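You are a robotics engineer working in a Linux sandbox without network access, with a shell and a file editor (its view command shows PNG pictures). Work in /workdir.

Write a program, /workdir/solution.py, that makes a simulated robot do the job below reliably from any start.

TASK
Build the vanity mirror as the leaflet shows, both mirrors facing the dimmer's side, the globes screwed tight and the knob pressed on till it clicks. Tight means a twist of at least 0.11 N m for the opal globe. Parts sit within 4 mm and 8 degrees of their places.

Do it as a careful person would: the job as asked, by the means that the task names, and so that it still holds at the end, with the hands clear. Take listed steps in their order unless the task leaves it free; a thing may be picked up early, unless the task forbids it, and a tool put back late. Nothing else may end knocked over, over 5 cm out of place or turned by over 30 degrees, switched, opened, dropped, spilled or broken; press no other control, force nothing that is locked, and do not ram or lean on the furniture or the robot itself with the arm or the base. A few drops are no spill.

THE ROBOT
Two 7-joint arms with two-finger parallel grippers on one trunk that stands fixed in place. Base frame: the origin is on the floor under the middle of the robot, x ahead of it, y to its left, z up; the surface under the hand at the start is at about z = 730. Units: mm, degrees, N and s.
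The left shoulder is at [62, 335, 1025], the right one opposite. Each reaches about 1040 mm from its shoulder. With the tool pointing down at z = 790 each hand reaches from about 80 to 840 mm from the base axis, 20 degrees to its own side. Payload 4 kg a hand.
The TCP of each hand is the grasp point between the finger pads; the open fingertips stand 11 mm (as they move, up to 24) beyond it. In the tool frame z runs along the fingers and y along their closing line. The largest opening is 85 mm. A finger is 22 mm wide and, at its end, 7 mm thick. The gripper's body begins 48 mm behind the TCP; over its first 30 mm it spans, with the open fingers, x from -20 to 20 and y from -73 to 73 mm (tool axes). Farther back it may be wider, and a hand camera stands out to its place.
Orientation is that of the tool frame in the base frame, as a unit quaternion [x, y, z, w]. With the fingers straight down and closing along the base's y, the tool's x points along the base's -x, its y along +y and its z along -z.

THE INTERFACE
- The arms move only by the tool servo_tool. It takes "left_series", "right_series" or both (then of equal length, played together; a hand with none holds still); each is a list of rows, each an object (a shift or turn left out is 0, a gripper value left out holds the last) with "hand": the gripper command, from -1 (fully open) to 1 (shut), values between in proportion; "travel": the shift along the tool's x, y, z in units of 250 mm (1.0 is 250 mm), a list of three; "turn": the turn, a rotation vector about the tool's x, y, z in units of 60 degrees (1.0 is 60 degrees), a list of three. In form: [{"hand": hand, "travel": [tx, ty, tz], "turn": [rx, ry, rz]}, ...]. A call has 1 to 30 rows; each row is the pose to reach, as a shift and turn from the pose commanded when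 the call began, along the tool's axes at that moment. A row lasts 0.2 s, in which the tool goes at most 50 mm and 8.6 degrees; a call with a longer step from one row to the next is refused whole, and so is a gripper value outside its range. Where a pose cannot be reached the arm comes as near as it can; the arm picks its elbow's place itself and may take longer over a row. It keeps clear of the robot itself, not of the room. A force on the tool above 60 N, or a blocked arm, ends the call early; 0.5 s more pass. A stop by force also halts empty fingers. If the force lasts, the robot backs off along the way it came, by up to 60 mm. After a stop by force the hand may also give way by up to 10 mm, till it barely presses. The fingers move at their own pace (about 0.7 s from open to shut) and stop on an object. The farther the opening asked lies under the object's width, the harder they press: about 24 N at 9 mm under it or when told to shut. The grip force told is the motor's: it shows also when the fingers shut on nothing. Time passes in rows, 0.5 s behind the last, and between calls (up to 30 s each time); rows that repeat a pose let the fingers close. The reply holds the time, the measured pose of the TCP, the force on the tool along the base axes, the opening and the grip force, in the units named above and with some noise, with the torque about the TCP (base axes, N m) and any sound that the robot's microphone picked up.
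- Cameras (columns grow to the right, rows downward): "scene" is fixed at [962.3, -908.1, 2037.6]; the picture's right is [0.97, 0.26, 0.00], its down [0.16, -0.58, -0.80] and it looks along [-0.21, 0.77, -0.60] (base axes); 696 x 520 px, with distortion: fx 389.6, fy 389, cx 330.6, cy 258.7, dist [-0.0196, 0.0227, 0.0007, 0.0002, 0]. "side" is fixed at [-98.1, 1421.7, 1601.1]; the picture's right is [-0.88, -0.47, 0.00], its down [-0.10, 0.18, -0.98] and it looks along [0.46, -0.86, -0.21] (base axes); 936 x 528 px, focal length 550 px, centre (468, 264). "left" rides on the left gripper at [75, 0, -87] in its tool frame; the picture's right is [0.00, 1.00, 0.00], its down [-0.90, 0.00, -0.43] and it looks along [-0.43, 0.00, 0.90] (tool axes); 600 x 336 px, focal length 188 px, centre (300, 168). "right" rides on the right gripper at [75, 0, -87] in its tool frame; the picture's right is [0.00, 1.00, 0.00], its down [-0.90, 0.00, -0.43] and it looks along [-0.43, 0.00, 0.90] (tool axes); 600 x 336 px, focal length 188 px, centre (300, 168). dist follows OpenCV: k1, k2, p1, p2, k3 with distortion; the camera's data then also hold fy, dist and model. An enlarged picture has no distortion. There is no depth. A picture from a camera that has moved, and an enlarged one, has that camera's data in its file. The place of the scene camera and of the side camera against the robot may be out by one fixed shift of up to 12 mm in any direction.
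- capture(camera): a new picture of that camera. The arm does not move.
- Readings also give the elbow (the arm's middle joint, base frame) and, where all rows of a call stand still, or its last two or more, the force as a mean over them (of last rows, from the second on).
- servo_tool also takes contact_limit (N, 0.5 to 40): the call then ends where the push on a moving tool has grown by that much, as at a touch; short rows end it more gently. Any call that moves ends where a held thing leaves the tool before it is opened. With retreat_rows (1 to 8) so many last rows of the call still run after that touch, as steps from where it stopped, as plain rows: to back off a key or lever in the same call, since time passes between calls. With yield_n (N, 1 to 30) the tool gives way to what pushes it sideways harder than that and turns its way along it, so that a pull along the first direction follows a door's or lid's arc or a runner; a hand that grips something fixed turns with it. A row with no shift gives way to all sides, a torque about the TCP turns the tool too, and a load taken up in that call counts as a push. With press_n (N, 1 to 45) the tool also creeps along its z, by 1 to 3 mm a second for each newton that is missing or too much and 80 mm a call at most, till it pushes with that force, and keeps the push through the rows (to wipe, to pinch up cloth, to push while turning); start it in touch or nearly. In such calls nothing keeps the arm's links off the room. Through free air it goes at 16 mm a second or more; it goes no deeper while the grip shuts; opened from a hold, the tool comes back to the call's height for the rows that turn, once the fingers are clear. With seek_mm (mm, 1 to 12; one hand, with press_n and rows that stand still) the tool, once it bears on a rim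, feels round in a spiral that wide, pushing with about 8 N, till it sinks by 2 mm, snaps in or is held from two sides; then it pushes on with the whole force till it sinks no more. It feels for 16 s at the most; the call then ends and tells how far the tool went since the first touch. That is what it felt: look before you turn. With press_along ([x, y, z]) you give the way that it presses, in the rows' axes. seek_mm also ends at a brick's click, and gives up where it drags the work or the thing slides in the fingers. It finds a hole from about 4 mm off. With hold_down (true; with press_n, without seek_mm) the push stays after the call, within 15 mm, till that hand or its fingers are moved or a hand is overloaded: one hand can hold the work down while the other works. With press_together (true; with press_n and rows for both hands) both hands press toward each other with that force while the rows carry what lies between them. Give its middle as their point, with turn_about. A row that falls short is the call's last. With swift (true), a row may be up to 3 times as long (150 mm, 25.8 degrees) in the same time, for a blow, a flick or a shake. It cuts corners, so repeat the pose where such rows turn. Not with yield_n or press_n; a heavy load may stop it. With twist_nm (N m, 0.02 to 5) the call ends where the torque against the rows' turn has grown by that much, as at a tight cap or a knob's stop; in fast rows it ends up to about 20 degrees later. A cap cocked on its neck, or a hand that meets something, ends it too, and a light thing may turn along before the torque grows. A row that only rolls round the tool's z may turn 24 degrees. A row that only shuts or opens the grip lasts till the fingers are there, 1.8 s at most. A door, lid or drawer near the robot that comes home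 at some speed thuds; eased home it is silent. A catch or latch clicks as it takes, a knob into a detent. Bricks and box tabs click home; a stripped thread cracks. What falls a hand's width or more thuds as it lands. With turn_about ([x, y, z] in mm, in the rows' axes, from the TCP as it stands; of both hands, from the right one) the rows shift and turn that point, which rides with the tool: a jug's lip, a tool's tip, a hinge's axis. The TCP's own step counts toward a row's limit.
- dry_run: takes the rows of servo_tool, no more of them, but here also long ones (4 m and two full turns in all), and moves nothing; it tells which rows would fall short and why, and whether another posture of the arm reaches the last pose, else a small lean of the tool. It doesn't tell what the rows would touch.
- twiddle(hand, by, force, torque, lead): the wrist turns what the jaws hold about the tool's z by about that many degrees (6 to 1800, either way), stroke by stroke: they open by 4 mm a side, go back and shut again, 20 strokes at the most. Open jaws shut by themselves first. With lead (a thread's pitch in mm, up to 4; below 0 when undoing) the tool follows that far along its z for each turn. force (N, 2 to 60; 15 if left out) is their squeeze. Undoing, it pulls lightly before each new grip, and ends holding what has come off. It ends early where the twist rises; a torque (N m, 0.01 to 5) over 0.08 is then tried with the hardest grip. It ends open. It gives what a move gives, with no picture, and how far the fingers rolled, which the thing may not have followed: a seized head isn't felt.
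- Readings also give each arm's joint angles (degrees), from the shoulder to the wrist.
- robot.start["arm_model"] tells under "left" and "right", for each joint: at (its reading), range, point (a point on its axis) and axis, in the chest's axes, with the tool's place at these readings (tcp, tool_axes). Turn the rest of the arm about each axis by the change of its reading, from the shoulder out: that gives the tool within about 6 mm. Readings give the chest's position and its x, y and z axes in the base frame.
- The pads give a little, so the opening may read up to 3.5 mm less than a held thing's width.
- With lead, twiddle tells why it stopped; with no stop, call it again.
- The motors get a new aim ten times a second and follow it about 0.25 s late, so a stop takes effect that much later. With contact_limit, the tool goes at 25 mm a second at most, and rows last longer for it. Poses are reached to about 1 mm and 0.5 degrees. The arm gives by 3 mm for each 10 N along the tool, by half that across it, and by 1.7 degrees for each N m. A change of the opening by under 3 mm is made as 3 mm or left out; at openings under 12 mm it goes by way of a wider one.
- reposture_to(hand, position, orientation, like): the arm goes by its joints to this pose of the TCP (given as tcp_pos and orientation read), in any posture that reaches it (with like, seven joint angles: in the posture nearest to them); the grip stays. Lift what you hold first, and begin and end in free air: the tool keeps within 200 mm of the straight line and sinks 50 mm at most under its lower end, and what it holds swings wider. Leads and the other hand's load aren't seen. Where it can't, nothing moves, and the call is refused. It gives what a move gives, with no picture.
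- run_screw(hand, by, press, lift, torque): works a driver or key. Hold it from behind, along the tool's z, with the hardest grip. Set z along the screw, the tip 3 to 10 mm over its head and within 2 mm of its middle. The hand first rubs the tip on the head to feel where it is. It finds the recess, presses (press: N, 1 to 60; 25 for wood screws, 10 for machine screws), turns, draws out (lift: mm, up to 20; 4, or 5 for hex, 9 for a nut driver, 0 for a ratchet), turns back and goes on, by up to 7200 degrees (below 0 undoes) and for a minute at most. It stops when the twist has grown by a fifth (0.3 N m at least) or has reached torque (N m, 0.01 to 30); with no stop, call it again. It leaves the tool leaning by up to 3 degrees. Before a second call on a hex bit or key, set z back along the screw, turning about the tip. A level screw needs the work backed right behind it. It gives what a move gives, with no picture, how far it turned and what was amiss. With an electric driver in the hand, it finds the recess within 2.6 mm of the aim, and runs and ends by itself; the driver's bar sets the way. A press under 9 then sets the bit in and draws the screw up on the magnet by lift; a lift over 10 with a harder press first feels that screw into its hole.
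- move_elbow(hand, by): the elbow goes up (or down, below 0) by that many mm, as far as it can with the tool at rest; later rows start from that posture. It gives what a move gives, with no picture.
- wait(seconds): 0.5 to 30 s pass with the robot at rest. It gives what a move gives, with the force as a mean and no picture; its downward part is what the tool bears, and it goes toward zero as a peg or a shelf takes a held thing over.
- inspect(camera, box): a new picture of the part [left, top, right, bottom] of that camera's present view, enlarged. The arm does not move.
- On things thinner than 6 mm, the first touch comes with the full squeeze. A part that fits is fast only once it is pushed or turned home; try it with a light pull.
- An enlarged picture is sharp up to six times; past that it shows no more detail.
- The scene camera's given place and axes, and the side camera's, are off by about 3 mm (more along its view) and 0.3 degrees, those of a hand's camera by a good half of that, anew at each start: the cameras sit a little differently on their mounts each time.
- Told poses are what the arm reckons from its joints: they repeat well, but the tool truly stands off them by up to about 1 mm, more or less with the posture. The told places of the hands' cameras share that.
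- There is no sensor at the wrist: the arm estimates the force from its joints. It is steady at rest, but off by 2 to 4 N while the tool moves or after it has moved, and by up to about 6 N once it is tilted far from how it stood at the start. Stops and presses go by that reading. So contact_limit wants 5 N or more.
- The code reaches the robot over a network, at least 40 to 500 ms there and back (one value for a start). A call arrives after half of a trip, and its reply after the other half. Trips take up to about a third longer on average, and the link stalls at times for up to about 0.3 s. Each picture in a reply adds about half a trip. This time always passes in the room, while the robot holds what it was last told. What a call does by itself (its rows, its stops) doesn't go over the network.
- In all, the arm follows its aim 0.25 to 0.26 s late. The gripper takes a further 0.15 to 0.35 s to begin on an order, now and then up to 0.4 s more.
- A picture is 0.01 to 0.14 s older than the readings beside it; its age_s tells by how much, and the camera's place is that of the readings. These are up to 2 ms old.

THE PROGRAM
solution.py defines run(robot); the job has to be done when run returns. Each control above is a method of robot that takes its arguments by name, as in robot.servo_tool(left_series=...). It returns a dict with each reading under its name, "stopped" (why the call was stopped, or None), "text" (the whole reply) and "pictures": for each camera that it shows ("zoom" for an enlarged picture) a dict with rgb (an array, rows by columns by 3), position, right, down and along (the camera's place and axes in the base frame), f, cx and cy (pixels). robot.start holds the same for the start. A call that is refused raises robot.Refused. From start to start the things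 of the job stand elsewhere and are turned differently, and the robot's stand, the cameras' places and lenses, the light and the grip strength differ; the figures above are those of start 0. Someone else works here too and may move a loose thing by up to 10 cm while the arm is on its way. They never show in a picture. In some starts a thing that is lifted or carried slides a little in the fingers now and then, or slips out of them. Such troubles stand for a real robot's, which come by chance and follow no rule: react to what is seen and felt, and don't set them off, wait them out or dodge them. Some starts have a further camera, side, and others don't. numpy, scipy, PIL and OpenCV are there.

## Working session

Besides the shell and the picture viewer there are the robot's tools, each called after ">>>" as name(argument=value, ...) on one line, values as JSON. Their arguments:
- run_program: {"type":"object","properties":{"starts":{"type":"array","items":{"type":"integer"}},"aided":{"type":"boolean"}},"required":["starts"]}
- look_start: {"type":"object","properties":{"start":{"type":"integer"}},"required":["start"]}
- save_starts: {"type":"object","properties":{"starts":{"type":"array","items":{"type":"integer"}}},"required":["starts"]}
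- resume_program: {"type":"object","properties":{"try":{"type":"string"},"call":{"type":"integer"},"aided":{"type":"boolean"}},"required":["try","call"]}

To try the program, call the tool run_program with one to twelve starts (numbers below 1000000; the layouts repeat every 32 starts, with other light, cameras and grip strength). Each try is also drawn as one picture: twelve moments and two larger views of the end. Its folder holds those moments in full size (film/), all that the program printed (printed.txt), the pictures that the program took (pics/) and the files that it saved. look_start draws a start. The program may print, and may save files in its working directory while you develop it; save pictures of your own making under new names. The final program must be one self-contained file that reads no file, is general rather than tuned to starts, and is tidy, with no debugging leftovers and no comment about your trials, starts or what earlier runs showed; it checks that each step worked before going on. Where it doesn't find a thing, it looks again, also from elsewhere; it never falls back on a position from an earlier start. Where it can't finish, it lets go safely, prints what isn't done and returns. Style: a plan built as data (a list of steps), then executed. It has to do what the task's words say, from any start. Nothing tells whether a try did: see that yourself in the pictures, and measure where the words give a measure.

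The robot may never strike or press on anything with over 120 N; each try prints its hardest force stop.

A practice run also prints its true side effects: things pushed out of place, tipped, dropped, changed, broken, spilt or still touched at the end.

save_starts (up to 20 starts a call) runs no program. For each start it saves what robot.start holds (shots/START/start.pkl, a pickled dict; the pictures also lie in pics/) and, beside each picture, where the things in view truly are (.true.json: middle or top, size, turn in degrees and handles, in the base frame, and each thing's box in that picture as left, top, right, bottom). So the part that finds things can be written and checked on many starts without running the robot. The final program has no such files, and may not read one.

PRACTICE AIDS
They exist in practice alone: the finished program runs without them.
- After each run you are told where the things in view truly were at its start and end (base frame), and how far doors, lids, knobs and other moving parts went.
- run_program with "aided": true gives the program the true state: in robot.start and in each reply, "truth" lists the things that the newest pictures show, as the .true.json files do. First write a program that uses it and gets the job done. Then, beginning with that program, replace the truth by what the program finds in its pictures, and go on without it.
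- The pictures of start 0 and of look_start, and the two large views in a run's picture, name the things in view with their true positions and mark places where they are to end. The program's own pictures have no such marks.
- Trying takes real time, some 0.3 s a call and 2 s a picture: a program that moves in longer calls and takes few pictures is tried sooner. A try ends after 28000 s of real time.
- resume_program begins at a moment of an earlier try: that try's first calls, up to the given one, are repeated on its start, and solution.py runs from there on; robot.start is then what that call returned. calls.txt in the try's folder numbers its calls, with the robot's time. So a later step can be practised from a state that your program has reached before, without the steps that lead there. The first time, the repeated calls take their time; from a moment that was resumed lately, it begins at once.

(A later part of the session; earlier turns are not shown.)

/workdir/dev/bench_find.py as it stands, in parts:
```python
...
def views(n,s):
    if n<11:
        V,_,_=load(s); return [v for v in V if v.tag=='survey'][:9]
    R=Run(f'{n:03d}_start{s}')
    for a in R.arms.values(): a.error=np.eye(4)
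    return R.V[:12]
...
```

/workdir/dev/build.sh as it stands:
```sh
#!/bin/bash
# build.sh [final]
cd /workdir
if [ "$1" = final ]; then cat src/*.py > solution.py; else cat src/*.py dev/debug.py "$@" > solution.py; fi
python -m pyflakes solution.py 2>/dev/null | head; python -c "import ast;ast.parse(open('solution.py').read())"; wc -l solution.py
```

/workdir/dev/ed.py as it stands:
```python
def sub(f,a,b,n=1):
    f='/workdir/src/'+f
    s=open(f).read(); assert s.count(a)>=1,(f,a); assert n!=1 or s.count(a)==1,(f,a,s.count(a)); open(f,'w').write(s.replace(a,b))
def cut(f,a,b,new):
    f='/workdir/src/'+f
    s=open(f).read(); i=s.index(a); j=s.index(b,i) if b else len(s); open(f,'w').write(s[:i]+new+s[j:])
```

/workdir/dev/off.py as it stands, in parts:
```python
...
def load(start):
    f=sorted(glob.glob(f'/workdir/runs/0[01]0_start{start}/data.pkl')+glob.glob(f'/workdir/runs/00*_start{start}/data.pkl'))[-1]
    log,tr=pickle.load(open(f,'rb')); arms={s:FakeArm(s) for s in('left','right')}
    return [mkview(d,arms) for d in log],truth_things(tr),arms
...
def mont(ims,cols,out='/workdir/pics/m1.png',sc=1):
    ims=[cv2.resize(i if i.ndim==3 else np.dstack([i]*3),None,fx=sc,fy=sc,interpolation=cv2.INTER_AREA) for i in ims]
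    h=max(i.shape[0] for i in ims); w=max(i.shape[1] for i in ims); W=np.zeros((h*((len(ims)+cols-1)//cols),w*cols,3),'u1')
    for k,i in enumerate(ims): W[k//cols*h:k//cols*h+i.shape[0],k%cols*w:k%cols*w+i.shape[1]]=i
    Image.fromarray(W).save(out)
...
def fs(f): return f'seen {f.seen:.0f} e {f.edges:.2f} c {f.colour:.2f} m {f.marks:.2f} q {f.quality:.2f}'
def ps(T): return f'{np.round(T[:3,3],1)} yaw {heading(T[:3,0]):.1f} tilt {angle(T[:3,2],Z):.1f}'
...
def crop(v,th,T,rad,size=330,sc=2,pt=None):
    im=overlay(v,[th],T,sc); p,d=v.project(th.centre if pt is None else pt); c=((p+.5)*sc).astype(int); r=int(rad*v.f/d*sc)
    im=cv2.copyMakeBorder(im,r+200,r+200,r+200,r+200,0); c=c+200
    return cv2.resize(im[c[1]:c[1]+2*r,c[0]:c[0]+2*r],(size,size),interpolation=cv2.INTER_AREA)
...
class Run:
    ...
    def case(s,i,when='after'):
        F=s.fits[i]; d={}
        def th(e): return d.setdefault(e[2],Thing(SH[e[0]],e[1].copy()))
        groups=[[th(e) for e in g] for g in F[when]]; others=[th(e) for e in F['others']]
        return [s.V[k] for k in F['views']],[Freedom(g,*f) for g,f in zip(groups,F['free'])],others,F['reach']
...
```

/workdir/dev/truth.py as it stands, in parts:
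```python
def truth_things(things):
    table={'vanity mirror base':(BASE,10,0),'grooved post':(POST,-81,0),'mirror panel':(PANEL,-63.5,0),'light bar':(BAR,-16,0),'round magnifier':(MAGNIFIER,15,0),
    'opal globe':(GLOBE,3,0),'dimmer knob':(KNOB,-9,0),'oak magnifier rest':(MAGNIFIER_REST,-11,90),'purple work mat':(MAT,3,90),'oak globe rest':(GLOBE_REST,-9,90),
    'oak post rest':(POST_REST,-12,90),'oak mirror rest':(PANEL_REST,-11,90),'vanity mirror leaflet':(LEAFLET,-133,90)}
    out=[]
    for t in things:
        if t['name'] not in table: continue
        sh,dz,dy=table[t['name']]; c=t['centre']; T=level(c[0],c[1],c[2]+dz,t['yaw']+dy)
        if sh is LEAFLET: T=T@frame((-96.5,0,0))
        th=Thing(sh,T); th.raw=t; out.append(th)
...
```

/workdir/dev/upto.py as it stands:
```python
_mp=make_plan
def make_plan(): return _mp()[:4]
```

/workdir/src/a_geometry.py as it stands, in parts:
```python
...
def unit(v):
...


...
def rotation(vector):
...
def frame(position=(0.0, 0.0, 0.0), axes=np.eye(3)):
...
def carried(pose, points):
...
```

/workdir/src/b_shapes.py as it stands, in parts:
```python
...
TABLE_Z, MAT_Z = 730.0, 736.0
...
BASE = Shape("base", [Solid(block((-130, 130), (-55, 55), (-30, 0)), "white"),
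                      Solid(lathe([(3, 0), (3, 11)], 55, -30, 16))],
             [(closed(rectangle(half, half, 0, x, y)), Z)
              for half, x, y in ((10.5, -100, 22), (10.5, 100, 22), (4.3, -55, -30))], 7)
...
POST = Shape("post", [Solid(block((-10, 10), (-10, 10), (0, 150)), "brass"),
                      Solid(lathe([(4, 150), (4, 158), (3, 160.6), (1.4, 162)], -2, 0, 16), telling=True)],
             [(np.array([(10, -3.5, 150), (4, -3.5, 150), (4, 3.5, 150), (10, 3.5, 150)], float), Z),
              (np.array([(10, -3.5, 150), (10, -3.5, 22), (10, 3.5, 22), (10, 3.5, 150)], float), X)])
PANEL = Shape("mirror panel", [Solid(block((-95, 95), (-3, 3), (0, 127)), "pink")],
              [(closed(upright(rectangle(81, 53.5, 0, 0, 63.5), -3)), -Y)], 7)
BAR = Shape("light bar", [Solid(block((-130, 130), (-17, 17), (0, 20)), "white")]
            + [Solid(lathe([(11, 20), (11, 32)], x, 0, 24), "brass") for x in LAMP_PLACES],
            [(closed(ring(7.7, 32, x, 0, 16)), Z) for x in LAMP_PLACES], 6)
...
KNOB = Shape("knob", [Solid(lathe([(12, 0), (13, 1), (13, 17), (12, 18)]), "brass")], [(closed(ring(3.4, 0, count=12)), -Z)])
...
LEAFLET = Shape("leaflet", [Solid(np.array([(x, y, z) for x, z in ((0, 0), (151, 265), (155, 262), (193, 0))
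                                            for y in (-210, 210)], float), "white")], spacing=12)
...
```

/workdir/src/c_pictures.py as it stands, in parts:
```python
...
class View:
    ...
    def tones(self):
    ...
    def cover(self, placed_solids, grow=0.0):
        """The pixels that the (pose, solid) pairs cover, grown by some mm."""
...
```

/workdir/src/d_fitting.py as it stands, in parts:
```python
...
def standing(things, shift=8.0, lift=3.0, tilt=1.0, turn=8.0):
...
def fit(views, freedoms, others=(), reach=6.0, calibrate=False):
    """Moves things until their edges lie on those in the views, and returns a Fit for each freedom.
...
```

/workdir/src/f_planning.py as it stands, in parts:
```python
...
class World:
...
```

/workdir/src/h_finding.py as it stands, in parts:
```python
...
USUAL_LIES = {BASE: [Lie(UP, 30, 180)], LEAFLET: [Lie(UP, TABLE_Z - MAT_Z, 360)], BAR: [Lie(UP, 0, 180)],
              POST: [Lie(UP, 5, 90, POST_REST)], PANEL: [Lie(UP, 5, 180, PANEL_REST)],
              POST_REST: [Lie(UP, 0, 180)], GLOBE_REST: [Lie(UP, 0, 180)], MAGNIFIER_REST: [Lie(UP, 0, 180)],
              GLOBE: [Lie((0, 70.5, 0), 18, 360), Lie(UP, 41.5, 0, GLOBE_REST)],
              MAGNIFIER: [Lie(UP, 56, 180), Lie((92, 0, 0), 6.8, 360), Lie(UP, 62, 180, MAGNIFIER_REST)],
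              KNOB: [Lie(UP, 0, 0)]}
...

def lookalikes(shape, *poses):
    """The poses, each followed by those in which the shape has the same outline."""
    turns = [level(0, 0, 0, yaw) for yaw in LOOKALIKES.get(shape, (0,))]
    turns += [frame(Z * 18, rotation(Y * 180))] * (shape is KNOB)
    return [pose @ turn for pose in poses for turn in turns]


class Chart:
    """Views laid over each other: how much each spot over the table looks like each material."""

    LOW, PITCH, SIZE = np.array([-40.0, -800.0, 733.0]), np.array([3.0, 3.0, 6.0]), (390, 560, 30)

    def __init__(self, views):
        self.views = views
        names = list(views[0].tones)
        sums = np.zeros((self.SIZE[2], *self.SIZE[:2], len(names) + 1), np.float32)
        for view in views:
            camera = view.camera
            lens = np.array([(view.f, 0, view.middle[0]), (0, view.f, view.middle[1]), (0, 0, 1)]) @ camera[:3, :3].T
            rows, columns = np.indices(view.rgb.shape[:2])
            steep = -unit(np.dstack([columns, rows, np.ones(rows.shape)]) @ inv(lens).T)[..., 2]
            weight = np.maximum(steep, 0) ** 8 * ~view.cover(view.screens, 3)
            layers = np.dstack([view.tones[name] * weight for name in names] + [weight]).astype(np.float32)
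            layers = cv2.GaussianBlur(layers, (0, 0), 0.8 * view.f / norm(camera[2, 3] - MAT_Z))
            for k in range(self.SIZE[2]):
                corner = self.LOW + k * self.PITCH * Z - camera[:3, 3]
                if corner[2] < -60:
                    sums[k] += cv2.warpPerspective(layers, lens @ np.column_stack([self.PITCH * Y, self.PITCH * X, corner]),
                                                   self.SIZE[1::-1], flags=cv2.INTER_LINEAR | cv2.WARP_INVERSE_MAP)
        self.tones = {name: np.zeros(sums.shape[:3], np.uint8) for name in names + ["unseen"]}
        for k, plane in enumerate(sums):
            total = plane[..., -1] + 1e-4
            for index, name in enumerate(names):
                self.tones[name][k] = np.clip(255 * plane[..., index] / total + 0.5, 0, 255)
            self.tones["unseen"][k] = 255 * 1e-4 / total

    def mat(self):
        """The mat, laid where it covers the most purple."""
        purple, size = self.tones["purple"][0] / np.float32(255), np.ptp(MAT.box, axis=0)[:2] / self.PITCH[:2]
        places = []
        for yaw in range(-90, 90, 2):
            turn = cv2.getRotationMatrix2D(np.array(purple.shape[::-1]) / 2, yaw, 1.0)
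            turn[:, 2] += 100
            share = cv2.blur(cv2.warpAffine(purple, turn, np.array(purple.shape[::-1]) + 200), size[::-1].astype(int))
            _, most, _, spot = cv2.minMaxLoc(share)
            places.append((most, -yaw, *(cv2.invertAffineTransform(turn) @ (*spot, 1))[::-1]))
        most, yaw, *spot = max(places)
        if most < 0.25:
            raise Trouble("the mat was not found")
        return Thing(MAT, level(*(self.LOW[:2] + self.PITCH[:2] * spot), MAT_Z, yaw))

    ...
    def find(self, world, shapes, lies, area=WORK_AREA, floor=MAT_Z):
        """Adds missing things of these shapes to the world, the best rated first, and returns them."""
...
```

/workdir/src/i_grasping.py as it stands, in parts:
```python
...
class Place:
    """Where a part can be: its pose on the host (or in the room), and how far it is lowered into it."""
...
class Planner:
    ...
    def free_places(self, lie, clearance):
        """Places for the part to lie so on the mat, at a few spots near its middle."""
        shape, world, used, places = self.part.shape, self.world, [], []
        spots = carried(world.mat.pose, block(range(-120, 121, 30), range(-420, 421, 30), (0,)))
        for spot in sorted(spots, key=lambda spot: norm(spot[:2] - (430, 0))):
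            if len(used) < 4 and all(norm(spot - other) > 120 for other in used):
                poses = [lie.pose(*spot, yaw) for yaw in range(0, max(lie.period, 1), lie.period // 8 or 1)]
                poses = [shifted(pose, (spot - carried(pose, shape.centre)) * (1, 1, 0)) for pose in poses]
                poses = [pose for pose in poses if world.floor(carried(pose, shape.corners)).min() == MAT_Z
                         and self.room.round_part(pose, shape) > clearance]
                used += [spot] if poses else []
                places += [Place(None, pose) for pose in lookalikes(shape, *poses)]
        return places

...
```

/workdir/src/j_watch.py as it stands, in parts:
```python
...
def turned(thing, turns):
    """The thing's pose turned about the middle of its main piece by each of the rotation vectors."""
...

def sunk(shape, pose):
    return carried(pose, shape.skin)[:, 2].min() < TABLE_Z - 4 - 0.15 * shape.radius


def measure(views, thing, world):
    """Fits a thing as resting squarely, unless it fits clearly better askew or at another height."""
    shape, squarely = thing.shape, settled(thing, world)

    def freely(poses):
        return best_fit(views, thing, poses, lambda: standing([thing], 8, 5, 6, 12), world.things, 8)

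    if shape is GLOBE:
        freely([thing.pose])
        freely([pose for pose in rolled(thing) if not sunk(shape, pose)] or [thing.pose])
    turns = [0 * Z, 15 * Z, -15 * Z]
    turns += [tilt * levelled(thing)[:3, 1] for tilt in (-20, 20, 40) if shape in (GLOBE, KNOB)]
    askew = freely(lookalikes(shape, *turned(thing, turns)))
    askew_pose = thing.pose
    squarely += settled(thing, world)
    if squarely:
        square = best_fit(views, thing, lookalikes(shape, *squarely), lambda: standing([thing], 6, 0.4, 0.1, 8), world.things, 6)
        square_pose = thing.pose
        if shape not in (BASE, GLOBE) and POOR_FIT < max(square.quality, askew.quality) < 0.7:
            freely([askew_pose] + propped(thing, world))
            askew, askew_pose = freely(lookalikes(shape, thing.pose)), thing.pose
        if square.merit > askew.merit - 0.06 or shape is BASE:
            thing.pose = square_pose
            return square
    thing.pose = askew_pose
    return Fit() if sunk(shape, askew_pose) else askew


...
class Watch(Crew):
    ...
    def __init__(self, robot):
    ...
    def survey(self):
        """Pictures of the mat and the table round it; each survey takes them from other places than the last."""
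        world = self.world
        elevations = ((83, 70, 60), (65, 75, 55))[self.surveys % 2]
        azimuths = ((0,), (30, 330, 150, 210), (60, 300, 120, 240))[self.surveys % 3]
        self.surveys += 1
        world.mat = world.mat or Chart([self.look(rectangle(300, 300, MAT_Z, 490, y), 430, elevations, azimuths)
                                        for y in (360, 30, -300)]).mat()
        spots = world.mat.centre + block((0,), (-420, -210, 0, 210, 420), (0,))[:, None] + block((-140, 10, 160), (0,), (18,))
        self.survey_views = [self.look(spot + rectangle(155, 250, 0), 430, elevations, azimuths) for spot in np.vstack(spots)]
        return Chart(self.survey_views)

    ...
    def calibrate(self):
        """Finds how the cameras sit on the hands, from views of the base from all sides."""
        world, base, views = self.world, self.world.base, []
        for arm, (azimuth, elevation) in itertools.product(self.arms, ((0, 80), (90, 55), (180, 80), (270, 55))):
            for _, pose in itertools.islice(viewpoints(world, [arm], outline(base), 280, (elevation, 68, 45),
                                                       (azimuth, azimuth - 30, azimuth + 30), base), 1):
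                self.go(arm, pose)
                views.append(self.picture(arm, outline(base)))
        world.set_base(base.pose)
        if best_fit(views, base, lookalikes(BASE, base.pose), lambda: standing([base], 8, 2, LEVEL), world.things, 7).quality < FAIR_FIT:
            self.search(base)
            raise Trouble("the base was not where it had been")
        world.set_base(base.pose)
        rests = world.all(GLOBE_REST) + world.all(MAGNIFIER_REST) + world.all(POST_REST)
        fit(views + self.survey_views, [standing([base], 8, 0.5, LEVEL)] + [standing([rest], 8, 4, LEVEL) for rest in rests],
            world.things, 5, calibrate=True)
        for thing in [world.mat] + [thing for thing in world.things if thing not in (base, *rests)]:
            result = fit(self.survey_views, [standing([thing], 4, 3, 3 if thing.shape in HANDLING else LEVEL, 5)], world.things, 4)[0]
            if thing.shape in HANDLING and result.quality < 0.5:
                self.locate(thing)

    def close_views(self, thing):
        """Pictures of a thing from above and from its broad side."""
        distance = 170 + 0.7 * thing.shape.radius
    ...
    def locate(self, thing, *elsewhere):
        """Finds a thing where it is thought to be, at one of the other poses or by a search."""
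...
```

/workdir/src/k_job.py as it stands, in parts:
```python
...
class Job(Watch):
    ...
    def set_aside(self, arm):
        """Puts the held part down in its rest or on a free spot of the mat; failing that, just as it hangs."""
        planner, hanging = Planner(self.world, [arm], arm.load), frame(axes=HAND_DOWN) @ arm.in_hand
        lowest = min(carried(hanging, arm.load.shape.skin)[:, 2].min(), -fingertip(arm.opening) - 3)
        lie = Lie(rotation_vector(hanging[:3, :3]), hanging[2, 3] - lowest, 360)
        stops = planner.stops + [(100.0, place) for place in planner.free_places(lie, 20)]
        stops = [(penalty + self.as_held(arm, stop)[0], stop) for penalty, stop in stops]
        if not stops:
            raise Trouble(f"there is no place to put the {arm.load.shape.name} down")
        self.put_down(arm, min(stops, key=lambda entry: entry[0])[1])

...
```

>>> resume_program(try="022_start11", call=110, aided=true)

```text
start 11: the program ran to its end; ended at 1354 s after 1492 calls; force stops 0; side effects: none; picture: runs/024_start11/film.png
truly, at the start (base frame, mm): vanity mirror base middle [471.0, 85.0, 756.0], turned 82.0 degrees; grooved post middle [463.0, 334.0, 822.0], turned -91.0 degrees; grooved post middle [462.0, 264.0, 822.0], turned 179.0 degrees; mirror panel middle [619.0, 345.0, 804.0], turned -91.0 degrees; light bar middle [655.0, -226.0, 752.0], turned -91.0 degrees; round magnifier middle [371.0, -217.0, 777.0], turned -116.0 degrees; opal globe middle [725.0, -255.0, 744.0], turned -164.0 degrees; opal globe middle [385.0, -301.0, 750.0], turned 48.0 degrees; opal globe middle [689.0, -46.0, 750.0], turned 6.0 degrees; opal globe middle [512.0, -246.0, 750.0], turned 98.0 degrees; dimmer knob middle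 [369.0, -133.0, 745.0], turned 31.0 degrees; oak globe rest middle [560.0, -223.0, 745.0], turned -91.0 degrees; oak magnifier rest middle [449.0, -251.0, 747.0], turned -91.0 degrees; oak post rest middle [463.0, 299.0, 748.0], turned -91.0 degrees; purple work mat middle [542.0, 67.0, 733.0], turned -91.0 degrees; oak mirror rest middle [619.0, 345.0, 747.0], turned -91.0 degrees
truly, at the end (base frame, mm): vanity mirror base middle [471.0, 85.0, 756.0], turned 82.0 degrees; grooved post middle [436.0, -11.0, 825.0], turned 82.0 degrees; grooved post middle [460.0, 285.0, 819.0], turned 88.0 degrees; mirror panel middle [619.0, 345.0, 804.0], turned -91.0 degrees; light bar middle [655.0, -226.0, 752.0], turned -91.0 degrees; round magnifier middle [371.0, -217.0, 777.0], turned -116.0 degrees; opal globe middle [725.0, -255.0, 744.0], turned -164.0 degrees; opal globe middle [386.0, -302.0, 750.0], turned 28.0 degrees; opal globe middle [689.0, -48.0, 750.0], turned -14.0 degrees; opal globe middle [514.0, -246.0, 750.0], turned 78.0 degrees; dimmer knob middle [369.0, -133.0, 745.0], turned 31.0 degrees
find the parts: not found: post
stand the second post in the base: the post did not go in
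stand the second post in the base: the post did not go in
stand the second post in the base: the post did not go in
stand the second post in the base: the post did not go in
stand the second post in the base: the post did not go in
Stopped: could not stand the second post in the base. Not done: stand the second post in the base
real 897 cpu 164 views 926 rss 937
```

```bash
cd /workdir; f=runs/024_start11/debug.txt; n=$(grep -n "build_in (call" $f | sed -n 2p | cut -d: -f1); tail -n +$n $f | grep -v "base s\|^[0-9]* sight\|close_v\|locate_base" | awk '!/best#/ || p{print} /examine/{p=1} /pick_up|search/{p=0}' | cut -c1-180 | head -48; grep "plan post" $f
```

```text
499 build_in (call 161) post  
499 search (call 163) post
507     find ['post'] []
507     find ['post'] []
516     find ['post'] [('post', '269.9,253.0,741.8 y96.5 t88.3', np.float64(1.19), 'T 9.3,-1.0,3.2 y0 t98')]
516 examine (call 172) post
525     best#583+12 v67+2 post s924 e0.89 m0.32 q0.80 272.6,259.9,730.5 y16.7 t81.7 mv 13.5/91.2 T 11.6,0.3,1.1 y0 t98
525     best#595+8 v67+2 post s895 e0.49 m0.27 q0.40 272.0,258.9,740.0 y93.3 t90.0 mv 6.4/3.1 T 11.9,0.7,-0.9 y0 t98
525 examine (call 176) post
532     best#603+12 v69+2 post s905 e0.88 m0.24 q0.78 272.6,260.4,729.7 y93.4 t81.7 mv 1.0/94.4 T 11.7,0.8,0.3 y0 t98
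532     best#615+8 v69+2 post s887 e0.49 m0.25 q0.41 272.1,257.7,739.9 y94.3 t90.0 mv 1.7/1.5 T 11.9,0.8,-1.1 y0 t98
532   plan post [353. 264. 741.] cost 71.7 cpu 1.1 left STOP 461.4,264.2,741.3 y178.6 t0.0 lean 23 tilt 60
532 pick_up (call 180) post 
541     fit#623 v71+1 post s257 e0.75 m0.23 q0.55 271.5,260.5,729.7 y93.5 t81.7 mv 1.1/0.1 T 10.6,1.0,0.4 y0 t98
545     fit#624 v72+1 post s198 e0.77 m0.24 q0.54 270.8,260.5,729.8 y93.4 t81.7 mv 0.7/0.0 T 9.9,1.0,0.4 y0 t98
548 put_down (call 190) left 
557     fit#630 v73+3 post s680 e0.80 m0.16 q0.68 460.9,261.5,795.6 y178.4 t0.8 mv 1.1/0.2 T 0.1,0.7,10.6 y88 t180
557     fit#630 v73+3 post rest s241 e0.95 m0.50 q0.89 462.1,295.7,735.8 y-1.3 t0.0 mv 3.5/0.0 T 0.1,-3.3,0.3 y-91 t0
560     fit#636 v76+3 post s632 e0.77 m0.17 q0.64 461.3,262.1,767.4 y178.6 t0.2 mv 0.5/0.1 T 0.3,1.4,9.4 y88 t180
560     fit#636 v76+3 post rest s303 e0.89 m0.50 q0.82 462.1,298.8,735.6 y-1.4 t0.0 mv 3.1/0.1 T 0.1,-0.2,0.1 y-91 t0
560 lower (call 202) left  
564     fit#642 v79+3 post s569 e0.78 m0.15 q0.66 460.7,264.2,755.2 y178.6 t0.3 mv 0.5/0.3 T -0.1,0.5,8.2 y88 t179
564     fit#642 v79+3 post rest s320 e0.90 m0.50 q0.84 462.2,298.8,735.3 y-1.4 t0.0 mv 0.3/0.1 T 0.2,-0.2,-0.2 y-91 t0
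566   call 208 servo_tool {'contact_limit': 6.0} stop: stopped in row 5 (left hand): the force on the tool changed by as much as w heard: None pos [460.9, 245.4, 882.8] F [0.1, -1.
566     fit#648 v82+3 post s553 e0.78 m0.15 q0.68 460.8,264.0,749.9 y178.7 t0.4 mv 0.2/0.1 T 0.1,1.5,8.9 y88 t179
566     fit#648 v82+3 post rest s326 e0.95 m0.50 q0.89 462.1,298.9,735.1 y-1.4 t0.0 mv 0.3/0.1 T 0.1,-0.1,-0.4 y-91 t0
568     fit#654 v85+3 post s649 e0.80 m0.17 q0.66 460.1,264.8,771.4 y178.6 t0.4 mv 0.2/0.1 T -0.5,1.2,8.4 y88 t179
568     fit#654 v85+3 post rest s241 e0.96 m0.50 q0.90 461.9,298.9,735.1 y-1.4 t0.0 mv 0.3/0.1 T -0.1,-0.1,-0.4 y-91 t0
571     fit#660 v88+3 post s645 e0.76 m0.18 q0.64 461.1,261.0,768.6 y178.7 t1.1 mv 0.5/0.1 T -0.1,0.5,8.6 y88 t179
571     fit#660 v88+3 post rest s287 e0.87 m0.50 q0.80 462.0,299.0,734.9 y-1.4 t0.0 mv 0.3/0.0 T 0.0,0.0,-0.6 y-91 t0
571 lower (call 220) left  
574     fit#666 v91+3 post s561 e0.80 m0.15 q0.71 462.1,266.9,757.1 y178.4 t1.1 mv 0.3/0.1 T -0.3,1.3,8.1 y88 t178
574     fit#666 v91+3 post rest s287 e0.91 m0.50 q0.84 462.0,299.0,734.7 y-1.5 t0.0 mv 0.2/0.1 T -0.0,0.0,-0.8 y-91 t0
576   call 226 servo_tool {'contact_limit': 6.0} stop: stopped in row 3 (left hand): the force on the tool changed by as much as w heard: None pos [460.8, 244.5, 890.0] F [0.7, -2.
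576     fit#672 v94+3 post s563 e0.81 m0.15 q0.71 461.7,267.3,757.3 y178.5 t1.4 mv 0.2/0.1 T -0.6,1.4,8.3 y88 t178
576     fit#672 v94+3 post rest s287 e0.92 m0.50 q0.85 461.7,299.4,734.7 y-1.5 t0.0 mv 0.5/0.0 T -0.3,0.5,-0.8 y-91 t0
579     fit#678 v97+3 post s624 e0.79 m0.14 q0.66 461.5,267.3,771.0 y178.6 t1.2 mv 0.1/0.1 T 0.3,1.6,8.0 y88 t178
579     fit#678 v97+3 post rest s241 e0.96 m0.50 q0.91 461.8,299.3,734.6 y-1.4 t0.0 mv 0.3/0.1 T -0.1,0.3,-0.9 y-91 t0
581     fit#684 v100+3 post s644 e0.77 m0.18 q0.65 461.1,261.2,768.9 y178.6 t1.2 mv 0.8/0.1 T 0.3,-0.0,8.8 y88 t179
581     fit#684 v100+3 post rest s264 e0.92 m0.50 q0.85 462.1,299.3,734.4 y-1.4 t0.0 mv 0.3/0.0 T 0.1,0.3,-1.1 y-91 t0
581 lower (call 238) left  
584     fit#690 v103+3 post s552 e0.80 m0.14 q0.71 461.3,266.0,754.6 y178.6 t0.9 mv 0.3/0.1 T 0.1,0.7,8.6 y88 t178
584     fit#690 v103+3 post rest s308 e0.94 m0.50 q0.88 462.0,299.4,734.4 y-1.5 t0.0 mv 0.1/0.1 T 0.0,0.4,-1.1 y-92 t0
587   call 244 servo_tool {'contact_limit': 6.0} stop: stopped in row 5 (left hand): the force on the tool changed by as much as w heard: None pos [460.6, 244.3, 882.4] F [0.3, -1.
587     fit#696 v106+3 post s535 e0.79 m0.14 q0.71 461.3,266.4,749.7 y178.5 t1.0 mv 0.3/0.1 T 0.1,1.0,8.7 y88 t178
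587     fit#696 v106+3 post rest s327 e0.95 m0.50 q0.89 462.0,300.1,734.5 y-1.6 t0.0 mv 0.7/0.0 T 0.0,0.1,-1.0 y-92 t0
589     fit#702 v109+3 post s633 e0.80 m0.19 q0.67 461.0,266.3,769.9 y178.6 t0.8 mv 0.2/0.1 T -0.1,1.2,7.9 y88 t178
589     fit#702 v109+3 post rest s246 e0.95 m0.50 q0.89 461.9,300.6,734.5 y-1.5 t0.0 mv 0.5/0.0 T -0.1,0.6,-1.0 y-92 t0
454   plan post [463. 334. 822.] cost 13.0 cpu 0.0 left direct lean 0 tilt 0
532   plan post [353. 264. 741.] cost 71.7 cpu 1.1 left STOP 461.4,264.2,741.3 y178.6 t0.0 lean 23 tilt 60
```

```bash
cd /workdir; export PYTHONPATH=$PYTHONPATH:/workdir/dev; grep -n "^POST =" -A4 src/b_shapes.py; sed -n '/^class Tracing/,/^class Fit/p' src/d_fitting.py | grep -n "telling\|marks" ; cat > /tmp/a.py <<'E'
from off import *
R=Run('024_start11'); 
V,F,O,reach=R.case(603); th=F[0].things[0]
ims=[]
for flip in(0,1):
  p0=th.pose
  best=[]
  for k,p in enumerate(lookalikes(POST,p0@frame(Z*150,rotation(Y*180)) if flip else p0)):
    th.pose=p; r=fit(V,[standing([th],8,5,6,12)],O,8)[0]; print(flip,k,fs(r),round(r.merit,2),ps(th.pose)); best.append((r.merit,k,th.pose))
  th.pose=max(best)[2]; ims+=[crop(v,th,O,95,500,2) for v in V]
mont(ims,2)
E
python /tmp/a.py
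```

```text
99:POST = Shape("post", [Solid(block((-10, 10), (-10, 10), (0, 150)), "brass"),
100-                      Solid(lathe([(4, 150), (4, 158), (3, 160.6), (1.4, 162)], -2, 0, 16), telling=True)],
101-             [(np.array([(10, -3.5, 150), (4, -3.5, 150), (4, 3.5, 150), (10, 3.5, 150)], float), Z),
102-              (np.array([(10, -3.5, 150), (10, -3.5, 22), (10, 3.5, 22), (10, 3.5, 150)], float), X)])
103-PANEL = Shape("mirror panel", [Solid(block((-95, 95), (-3, 3), (0, 127)), "pink")],
8:        ends, inside, tones, marks, outlines = [], [], [], [], []
14:            marks += list(outline & solid.telling)
16:        for line, facing in shape.marks:
21:                marks += [True] * (len(line) - 1)
42:        self.tone, self.mark = np.array(tones, object)[edge][keep], np.array(marks)[edge][keep]
0 0 seen 909 e 0.87 c 0.73 m 0.22 q 0.78 0.89 [272.6 260.4 729.6] yaw 41.2 tilt 81.7
0 1 seen 905 e 0.88 c 0.73 m 0.19 q 0.78 0.88 [272.6 260.4 729.6] yaw 93.4 tilt 81.7
0 2 seen 1422 e 0.71 c 0.74 m 0.17 q 0.64 0.72 [272.6 260.3 730.1] yaw -145.6 tilt 81.8
0 3 seen 1161 e 0.81 c 0.73 m 0.12 q 0.72 0.78 [272.6 260.5 729.6] yaw -86.6 tilt 81.7
1 0 seen 1424 e 0.72 c 0.74 m 0.18 q 0.65 0.73 [421.  266.8 751.3] yaw -143.3 tilt 98.1
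1 1 seen 898 e 0.91 c 0.73 m 0.24 q 0.81 0.93 [420.8 266.1 751.8] yaw 92.6 tilt 98.3
1 2 seen 911 e 0.89 c 0.73 m 0.70 q 0.79 1.14 [420.9 266.8 751.3] yaw 40.8 tilt 98.2
1 3 seen 1174 e 0.81 c 0.73 m 0.13 q 0.72 0.79 [420.9 266.8 751.3] yaw -86.6 tilt 98.3
```

View /workdir/pics/m1.png

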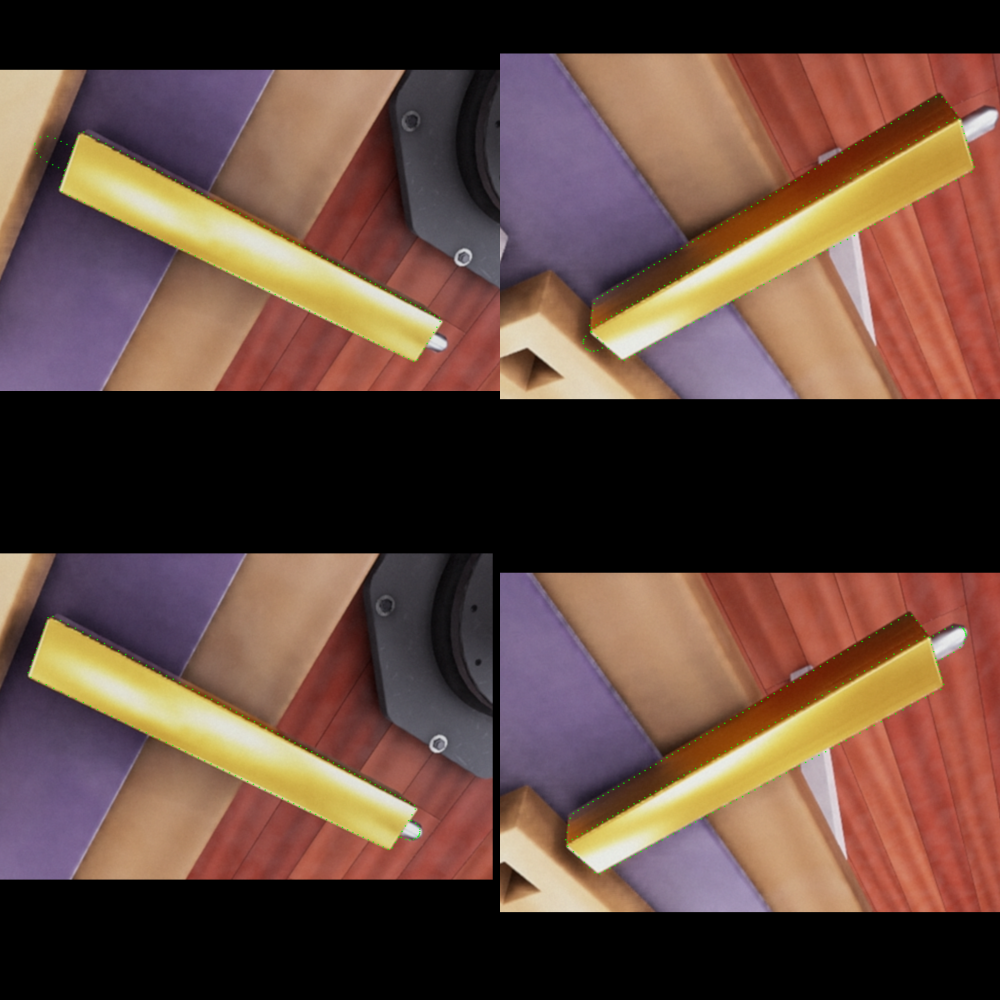

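```bash
cd /workdir; export PYTHONPATH=$PYTHONPATH:/workdir/dev; cat > /tmp/e.py <<'E'
from ed import *
f='h_finding.py'
sub(f,'''    turns += [frame(Z * 18, rotation(Y * 180))] * (shape is KNOB)
''','''    if shape in (KNOB, POST):
        turns += [frame(2 * shape.solids[0].centre, rotation(Y * 180)) @ turn for turn in turns]
''')
f='i_grasping.py'
sub(f,"places += [Place(None, pose) for pose in lookalikes(shape, *poses)]","places += [Place(None, pose) for pose in lookalikes(shape, *poses) if not sunk(shape, pose)]")
f='j_watch.py'
cut(f,"def sunk(shape, pose):","def measure(","")
sub('h_finding.py','''class Chart:''','''def sunk(shape, pose):
    return carried(pose, shape.skin)[:, 2].min() < TABLE_Z - 4 - 0.15 * shape.radius


class Chart:''')
sub('i_grasping.py',"if not sunk(shape, pose)]","\n                           if carried(pose, shape.skin)[:, 2].min() > MAT_Z - 3]")
sub('i_grasping.py',"lookalikes(shape, *poses) \n","lookalikes(shape, *poses)\n")
cut('h_finding.py',"def sunk(shape, pose):","class Chart:","")
sub('j_watch.py','''def measure(''','''def sunk(shape, pose):
    return carried(pose, shape.skin)[:, 2].min() < TABLE_Z - 4 - 0.15 * shape.radius


def measure(''')
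sub('j_watch.py',"askew = freely(lookalikes(shape, *turned(thing, turns)))","freely(turned(thing, turns))\n    askew = freely(lookalikes(shape, thing.pose))")
sub('k_job.py','''        stops = planner.stops + [(100.0, place) for place in planner.free_places(lie, 20)]
''','''        stops = planner.stops + [(100.0, place) for place in planner.free_places(lie, 20)]
        if self.troubles > 2 and arm.load.shape is not PANEL:
            stops = [(penalty, stop) for penalty, stop in stops if stop.host is None]
''')
E
python /tmp/e.py; sed -n '/^def measure(/,/^def measure_held/p' src/j_watch.py; dev/build.sh dev/upto.py
```

```text
def measure(views, thing, world):
    """Fits a thing as resting squarely, unless it fits clearly better askew or at another height."""
    shape, squarely = thing.shape, settled(thing, world)

    def freely(poses):
        return best_fit(views, thing, poses, lambda: standing([thing], 8, 5, 6, 12), world.things, 8)

    if shape is GLOBE:
        freely([thing.pose])
        freely([pose for pose in rolled(thing) if not sunk(shape, pose)] or [thing.pose])
    turns = [0 * Z, 15 * Z, -15 * Z]
    turns += [tilt * levelled(thing)[:3, 1] for tilt in (-20, 20, 40) if shape in (GLOBE, KNOB)]
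    freely(turned(thing, turns))
    askew = freely(lookalikes(shape, thing.pose))
    askew_pose = thing.pose
    squarely += settled(thing, world)
    if squarely:
        square = best_fit(views, thing, lookalikes(shape, *squarely), lambda: standing([thing], 6, 0.4, 0.1, 8), world.things, 6)
        square_pose = thing.pose
        if shape not in (BASE, GLOBE) and POOR_FIT < max(square.quality, askew.quality) < 0.7:
            freely([askew_pose] + propped(thing, world))
            askew, askew_pose = freely(lookalikes(shape, thing.pose)), thing.pose
        if square.merit > askew.merit - 0.06 or shape is BASE:
            thing.pose = square_pose
            return square
    thing.pose = askew_pose
    return Fit() if sunk(shape, askew_pose) else askew


def measure_held(views, arm, world):
2160 solution.py
```

>>> resume_program(try="022_start11", call=110, aided=true)

```text
start 11: the program ran to its end; ended at 645 s after 256 calls; force stops 0; side effects: none; picture: runs/025_start11/film.png
truly, at the start (base frame, mm): vanity mirror base middle [471.0, 85.0, 756.0], turned 82.0 degrees; grooved post middle [463.0, 334.0, 822.0], turned -91.0 degrees; grooved post middle [462.0, 264.0, 822.0], turned 179.0 degrees; mirror panel middle [619.0, 345.0, 804.0], turned -91.0 degrees; light bar middle [655.0, -226.0, 752.0], turned -91.0 degrees; round magnifier middle [371.0, -217.0, 777.0], turned -116.0 degrees; opal globe middle [725.0, -255.0, 744.0], turned -164.0 degrees; opal globe middle [385.0, -301.0, 750.0], turned 48.0 degrees; opal globe middle [689.0, -46.0, 750.0], turned 6.0 degrees; opal globe middle [512.0, -246.0, 750.0], turned 98.0 degrees; dimmer knob middle [369.0, -133.0, 745.0], turned 31.0 degrees; oak globe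 rest middle [560.0, -223.0, 745.0], turned -91.0 degrees; oak magnifier rest middle [449.0, -251.0, 747.0], turned -91.0 degrees; oak post rest middle [463.0, 299.0, 748.0], turned -91.0 degrees; purple work mat middle [542.0, 67.0, 733.0], turned -91.0 degrees; oak mirror rest middle [619.0, 345.0, 747.0], turned -91.0 degrees
truly, at the end (base frame, mm): vanity mirror base middle [471.0, 85.0, 756.0], turned 82.0 degrees; grooved post middle [436.0, -12.0, 825.0], turned 82.0 degrees; grooved post middle [463.0, 187.0, 825.0], turned -99.0 degrees; mirror panel middle [619.0, 345.0, 804.0], turned -91.0 degrees; light bar middle [655.0, -226.0, 752.0], turned -91.0 degrees; round magnifier middle [371.0, -217.0, 777.0], turned -116.0 degrees; opal globe middle [725.0, -255.0, 744.0], turned -164.0 degrees; opal globe middle [386.0, -302.0, 750.0], turned 28.0 degrees; opal globe middle [689.0, -48.0, 750.0], turned -14.0 degrees; opal globe middle [514.0, -246.0, 750.0], turned 78.0 degrees; dimmer knob middle [369.0, -133.0, 745.0], turned 31.0 degrees; oak post rest middle [462.0, 299.0, 748.0], turned -91.0 degrees; oak mirror rest middle [619.0, 345.0, 747.0], turned -91.0 degrees; purple work mat middle [542.0, 67.0, 733.0], turned -91.0 degrees; vanity mirror leaflet middle [841.0, 93.0, 863.0], turned -89.0 degrees
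find the parts: not found: post
The vanity mirror is built.
real 207 cpu 52 views 99 rss 692
```

```bash
cd /workdir; cat src/c_pictures.py | sed -n 1,110p; python -c "
import pickle,cv2
V,F=pickle.load(open('runs/025_start11/data.pkl','rb')); print([cv2.imdecode(v['rgb'],1).shape[:2] for v in V[::6]])"
```

```text
# ---------------------------------------------------------------- pictures

def between(values, a, b, c=np.inf, d=np.inf):
    """1 from b to c, falling to 0 at a and at d."""
    rising = np.clip((values - a) / (b - a), 0, 1)
    return rising if c == np.inf else rising * np.clip((d - values) / (d - c), 0, 1)


def tones_of(rgb):
    """How much each pixel looks like each material."""
    hue, saturation, value = cv2.split(cv2.cvtColor(rgb, cv2.COLOR_RGB2HSV))
    warm = wrap(hue)
    gilt = saturation + 0.2 * between(warm, 30, 43) + 0.3 * between(warm, 42, 52)
    glare = 0.5 * between(rgb.min(axis=2), 0.88, 0.96)
    return {"white": between(saturation, 0.20, 0.12) * between(value, 0.45, 0.62),
            "brass": np.maximum(between(warm, 10, 18, 62, 72) * between(gilt, 0.58, 0.70) * between(value, 0.1, 0.2), glare),
            "oak": between(warm, 18, 25, 50, 60) * between(saturation, 0.10, 0.18, 0.58, 0.68) * between(value, 0.3, 0.5),
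            "pink": np.maximum(between(warm, -62, -48, -8, 2) * between(saturation, 0.08, 0.16)
                               * between(value + saturation, 0.7, 0.9), glare),
            "purple": between(hue, 235, 250, 302, 315) * between(saturation, 0.10, 0.17) * between(value, 0.95, 0.85)}


def camera_pose(picture):
    """The told pose of a picture's camera, with the columns right, down and along."""
    axes = np.array([picture[key] for key in ("right", "down", "along")]).T
    return frame(picture["position"], Rotation.from_matrix(axes).as_matrix())


class Camera:
    """A hand's camera; error is how far it truly sits off its told pose."""

    ON_TOOL = frame((75.0, 0.0, -87.0), np.array([Y, unit((-0.9026, 0, -0.4305)), unit((-0.4305, 0, 0.9026))]).T)
    PLAY = (2, 2, 3.5, 0.2, 0.2, 0.2)

    def __init__(self, link, name):
        self.link, self.name, self.error = link, name, np.eye(4)
        self.whole = link.robot.start["pictures"][name]

    def enlarged(self, tool, points, border=12.0):
        """An enlarged picture that holds the points, with the tool at that pose."""
        seen, f = local(tool @ self.ON_TOOL @ self.error, points), self.whole["f"]
        size, depth = np.array(self.whole["rgb"].shape[1::-1], float), np.maximum(seen[:, 2:], 20.0)
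        pixels, border = (self.whole["cx"], self.whole["cy"]) + f * seen[:, :2] / depth, f * border / depth
        low, high = np.clip((pixels - border).min(axis=0), 0, size), np.clip((pixels + border).max(axis=0), 0, size)
        extent = size * max(1 / 6, *((high - low) / size))
        corner = np.clip((low + high - extent) / 2, 0, size - extent)
        box = np.round([*corner, *(corner + extent)]).astype(int).tolist()
        return self.link.call("inspect", camera=self.name, box=box)["pictures"]["zoom"]


class View:
    """A picture, and the boxes (with their poses) round the parts of the robot that may be in its way."""

    def __init__(self, picture, source, robot):
        self.source, self.robot, self.told = source, robot, camera_pose(picture)
        self.rgb, self.f, self.middle = picture["rgb"], picture["f"], np.array([picture["cx"], picture["cy"]]) - 0.5

    @property
    def camera(self):
        return self.told @ self.source.error

    @cached_property
    def smooth(self):
        return cv2.GaussianBlur(self.rgb.astype(np.float32) / 255, (0, 0), 0.9)

    @cached_property
    def lab(self):
        return cv2.cvtColor(self.smooth, cv2.COLOR_RGB2Lab)

    @cached_property
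    def tones(self):
        return {name: tone.astype(np.float32) for name, tone in tones_of(self.smooth).items()}

    @cached_property
    def screens(self):
        return [(pose, Solid(corners)) for pose, boxes in self.robot for corners in boxes
                if self.holds(self.project(carried(pose, corners))[0], -600).any()]

    def project(self, points, camera=None):
        seen = local(self.camera if camera is None else camera, points)
        depth = np.maximum(seen[..., 2:], 1.0)
        return self.middle + self.f * seen[..., :2] / depth, depth[..., 0]

    def holds(self, pixels, border=3):
        return np.all((pixels >= border) & (pixels <= np.array(self.rgb.shape[1::-1]) - 1 - border), axis=-1)

    def shows(self, thing):
        """Whether some of the thing may be in the picture."""
        pixel, depth = self.project(thing.centre)
        return self.holds(pixel, -2 * self.f * thing.shape.radius / max(depth - thing.shape.radius, 1.0))

    def cover(self, placed_solids, grow=0.0):
        """The pixels that the (pose, solid) pairs cover, grown by some mm."""
        mask = np.zeros(self.rgb.shape[:2], np.uint8)
        for pose, solid in placed_solids:
            pixels, depth = self.project(carried(pose, solid.corners))
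            if depth.min() > 5:
                outline = cv2.convexHull(np.round(pixels).astype(np.int32))
                cv2.fillConvexPoly(mask, outline, 1)
                cv2.polylines(mask, [outline], True, 1, int(np.clip(2 * grow * self.f / np.median(depth), 1, 40)))
        return mask.astype(bool)


def sampled(image, pixels):
    """The image's values at an n x m array of pixel positions."""
    return cv2.remap(image, pixels.astype(np.float32), None, cv2.INTER_LINEAR, borderMode=cv2.BORDER_REPLICATE)

[(336, 600), (336, 600), (336, 600), (336, 600), (336, 600), (336, 600), (336, 600), (336, 600), (336, 600), (336, 600), (336, 600), (336, 600), (336, 600), (336, 600), (336, 600), (336, 600), (336, 600)]
```

```bash
cd /workdir; export PYTHONPATH=$PYTHONPATH:/workdir/dev; cat > /tmp/e.py <<'E'
from ed import *
f='h_finding.py'
cut(f,'''    def __init__(self, views):
        self.views = views''','''    def mat(self):''','''    def __init__(self, views):
        self.views = views
        names = list(views[0].tones)
        self.tones = {name: np.zeros((self.SIZE[2], *self.SIZE[:2]), np.uint8) for name in names + ["unseen"]}
        sources = [self.weighted(view) for view in views]
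        for k in range(self.SIZE[2]):
            sums = np.zeros((*self.SIZE[:2], len(names) + 1), np.float32)
            for eye, lens, layers in sources:
                corner = self.LOW + k * self.PITCH * Z - eye
                if corner[2] < -60:
                    sums += cv2.warpPerspective(layers, lens @ np.column_stack([self.PITCH * Y, self.PITCH * X, corner]),
                                                self.SIZE[1::-1], flags=cv2.INTER_LINEAR | cv2.WARP_INVERSE_MAP)
            scale = 255 / (sums[..., -1] + 1e-4)
            for index, name in enumerate(names):
                self.tones[name][k] = np.clip(scale * sums[..., index] + 0.5, 0, 255)
            self.tones["unseen"][k] = scale * 1e-4

    @staticmethod
    def weighted(view):
        """A view's eye and lens, and its tones weighted by how steeply it looks down; the weight is the last layer."""
        camera = view.camera
        lens = np.array([(view.f, 0, view.middle[0]), (0, view.f, view.middle[1]), (0, 0, 1)]) @ camera[:3, :3].T
        rows, columns = np.indices(view.rgb.shape[:2])
        steep = -unit(np.dstack([columns, rows, np.ones(rows.shape)]) @ inv(lens).T)[..., 2]
        weight = np.maximum(steep, 0) ** 8 * ~view.cover(view.screens, 3)
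        layers = np.dstack([tone * weight for tone in view.tones.values()] + [weight]).astype(np.float32)
        return camera[:3, 3], lens, cv2.GaussianBlur(layers, (0, 0), 0.8 * view.f / norm(camera[2, 3] - MAT_Z))

''')
f='c_pictures.py'
cut(f,'''    @cached_property
    def smooth''','''    @cached_property
    def lab''','''    @property
    def smooth(self):
        return cv2.GaussianBlur(self.rgb.astype(np.float32) / 255, (0, 0), 0.9)

''')
f='j_watch.py'
sub(f,"        self.surveys += 1\n","        self.surveys, self.survey_views = self.surveys + 1, []\n")
sub(f,'''                self.locate(thing)

    def close_views''','''                self.locate(thing)
        self.survey_views = []

    def close_views''')
E
python /tmp/e.py; grep -n "\.smooth" src/*.py; dev/build.sh; cat > /tmp/a.py <<'E'
from off import *
import resource
R=Run('025_start11'); t0=time.time(); V=R.V[3:18]; c=Chart(V); w=World(); w.mat=c.mat(); print(ps(w.mat.pose),time.time()-t0)
print([(t.shape.name,round(t.rating,2)) for t in c.find(w,(BASE,LEAFLET,BAR,PANEL),USUAL_LIES)],time.time()-t0,resource.getrusage(0).ru_maxrss//1024)
E
python /tmp/a.py
```

```text
src/c_pictures.py:69:        return cv2.cvtColor(self.smooth, cv2.COLOR_RGB2Lab)
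src/c_pictures.py:73:        return {name: tone.astype(np.float32) for name, tone in tones_of(self.smooth).items()}
2163 solution.py
[542.9  67.1 736. ] yaw -2.0 tilt 0.0 1.2746145725250244
[('base', np.float64(1.47)), ('leaflet', np.float64(1.38)), ('mirror panel', np.float64(1.29)), ('light bar', np.float64(1.17))] 4.451611518859863 476
```

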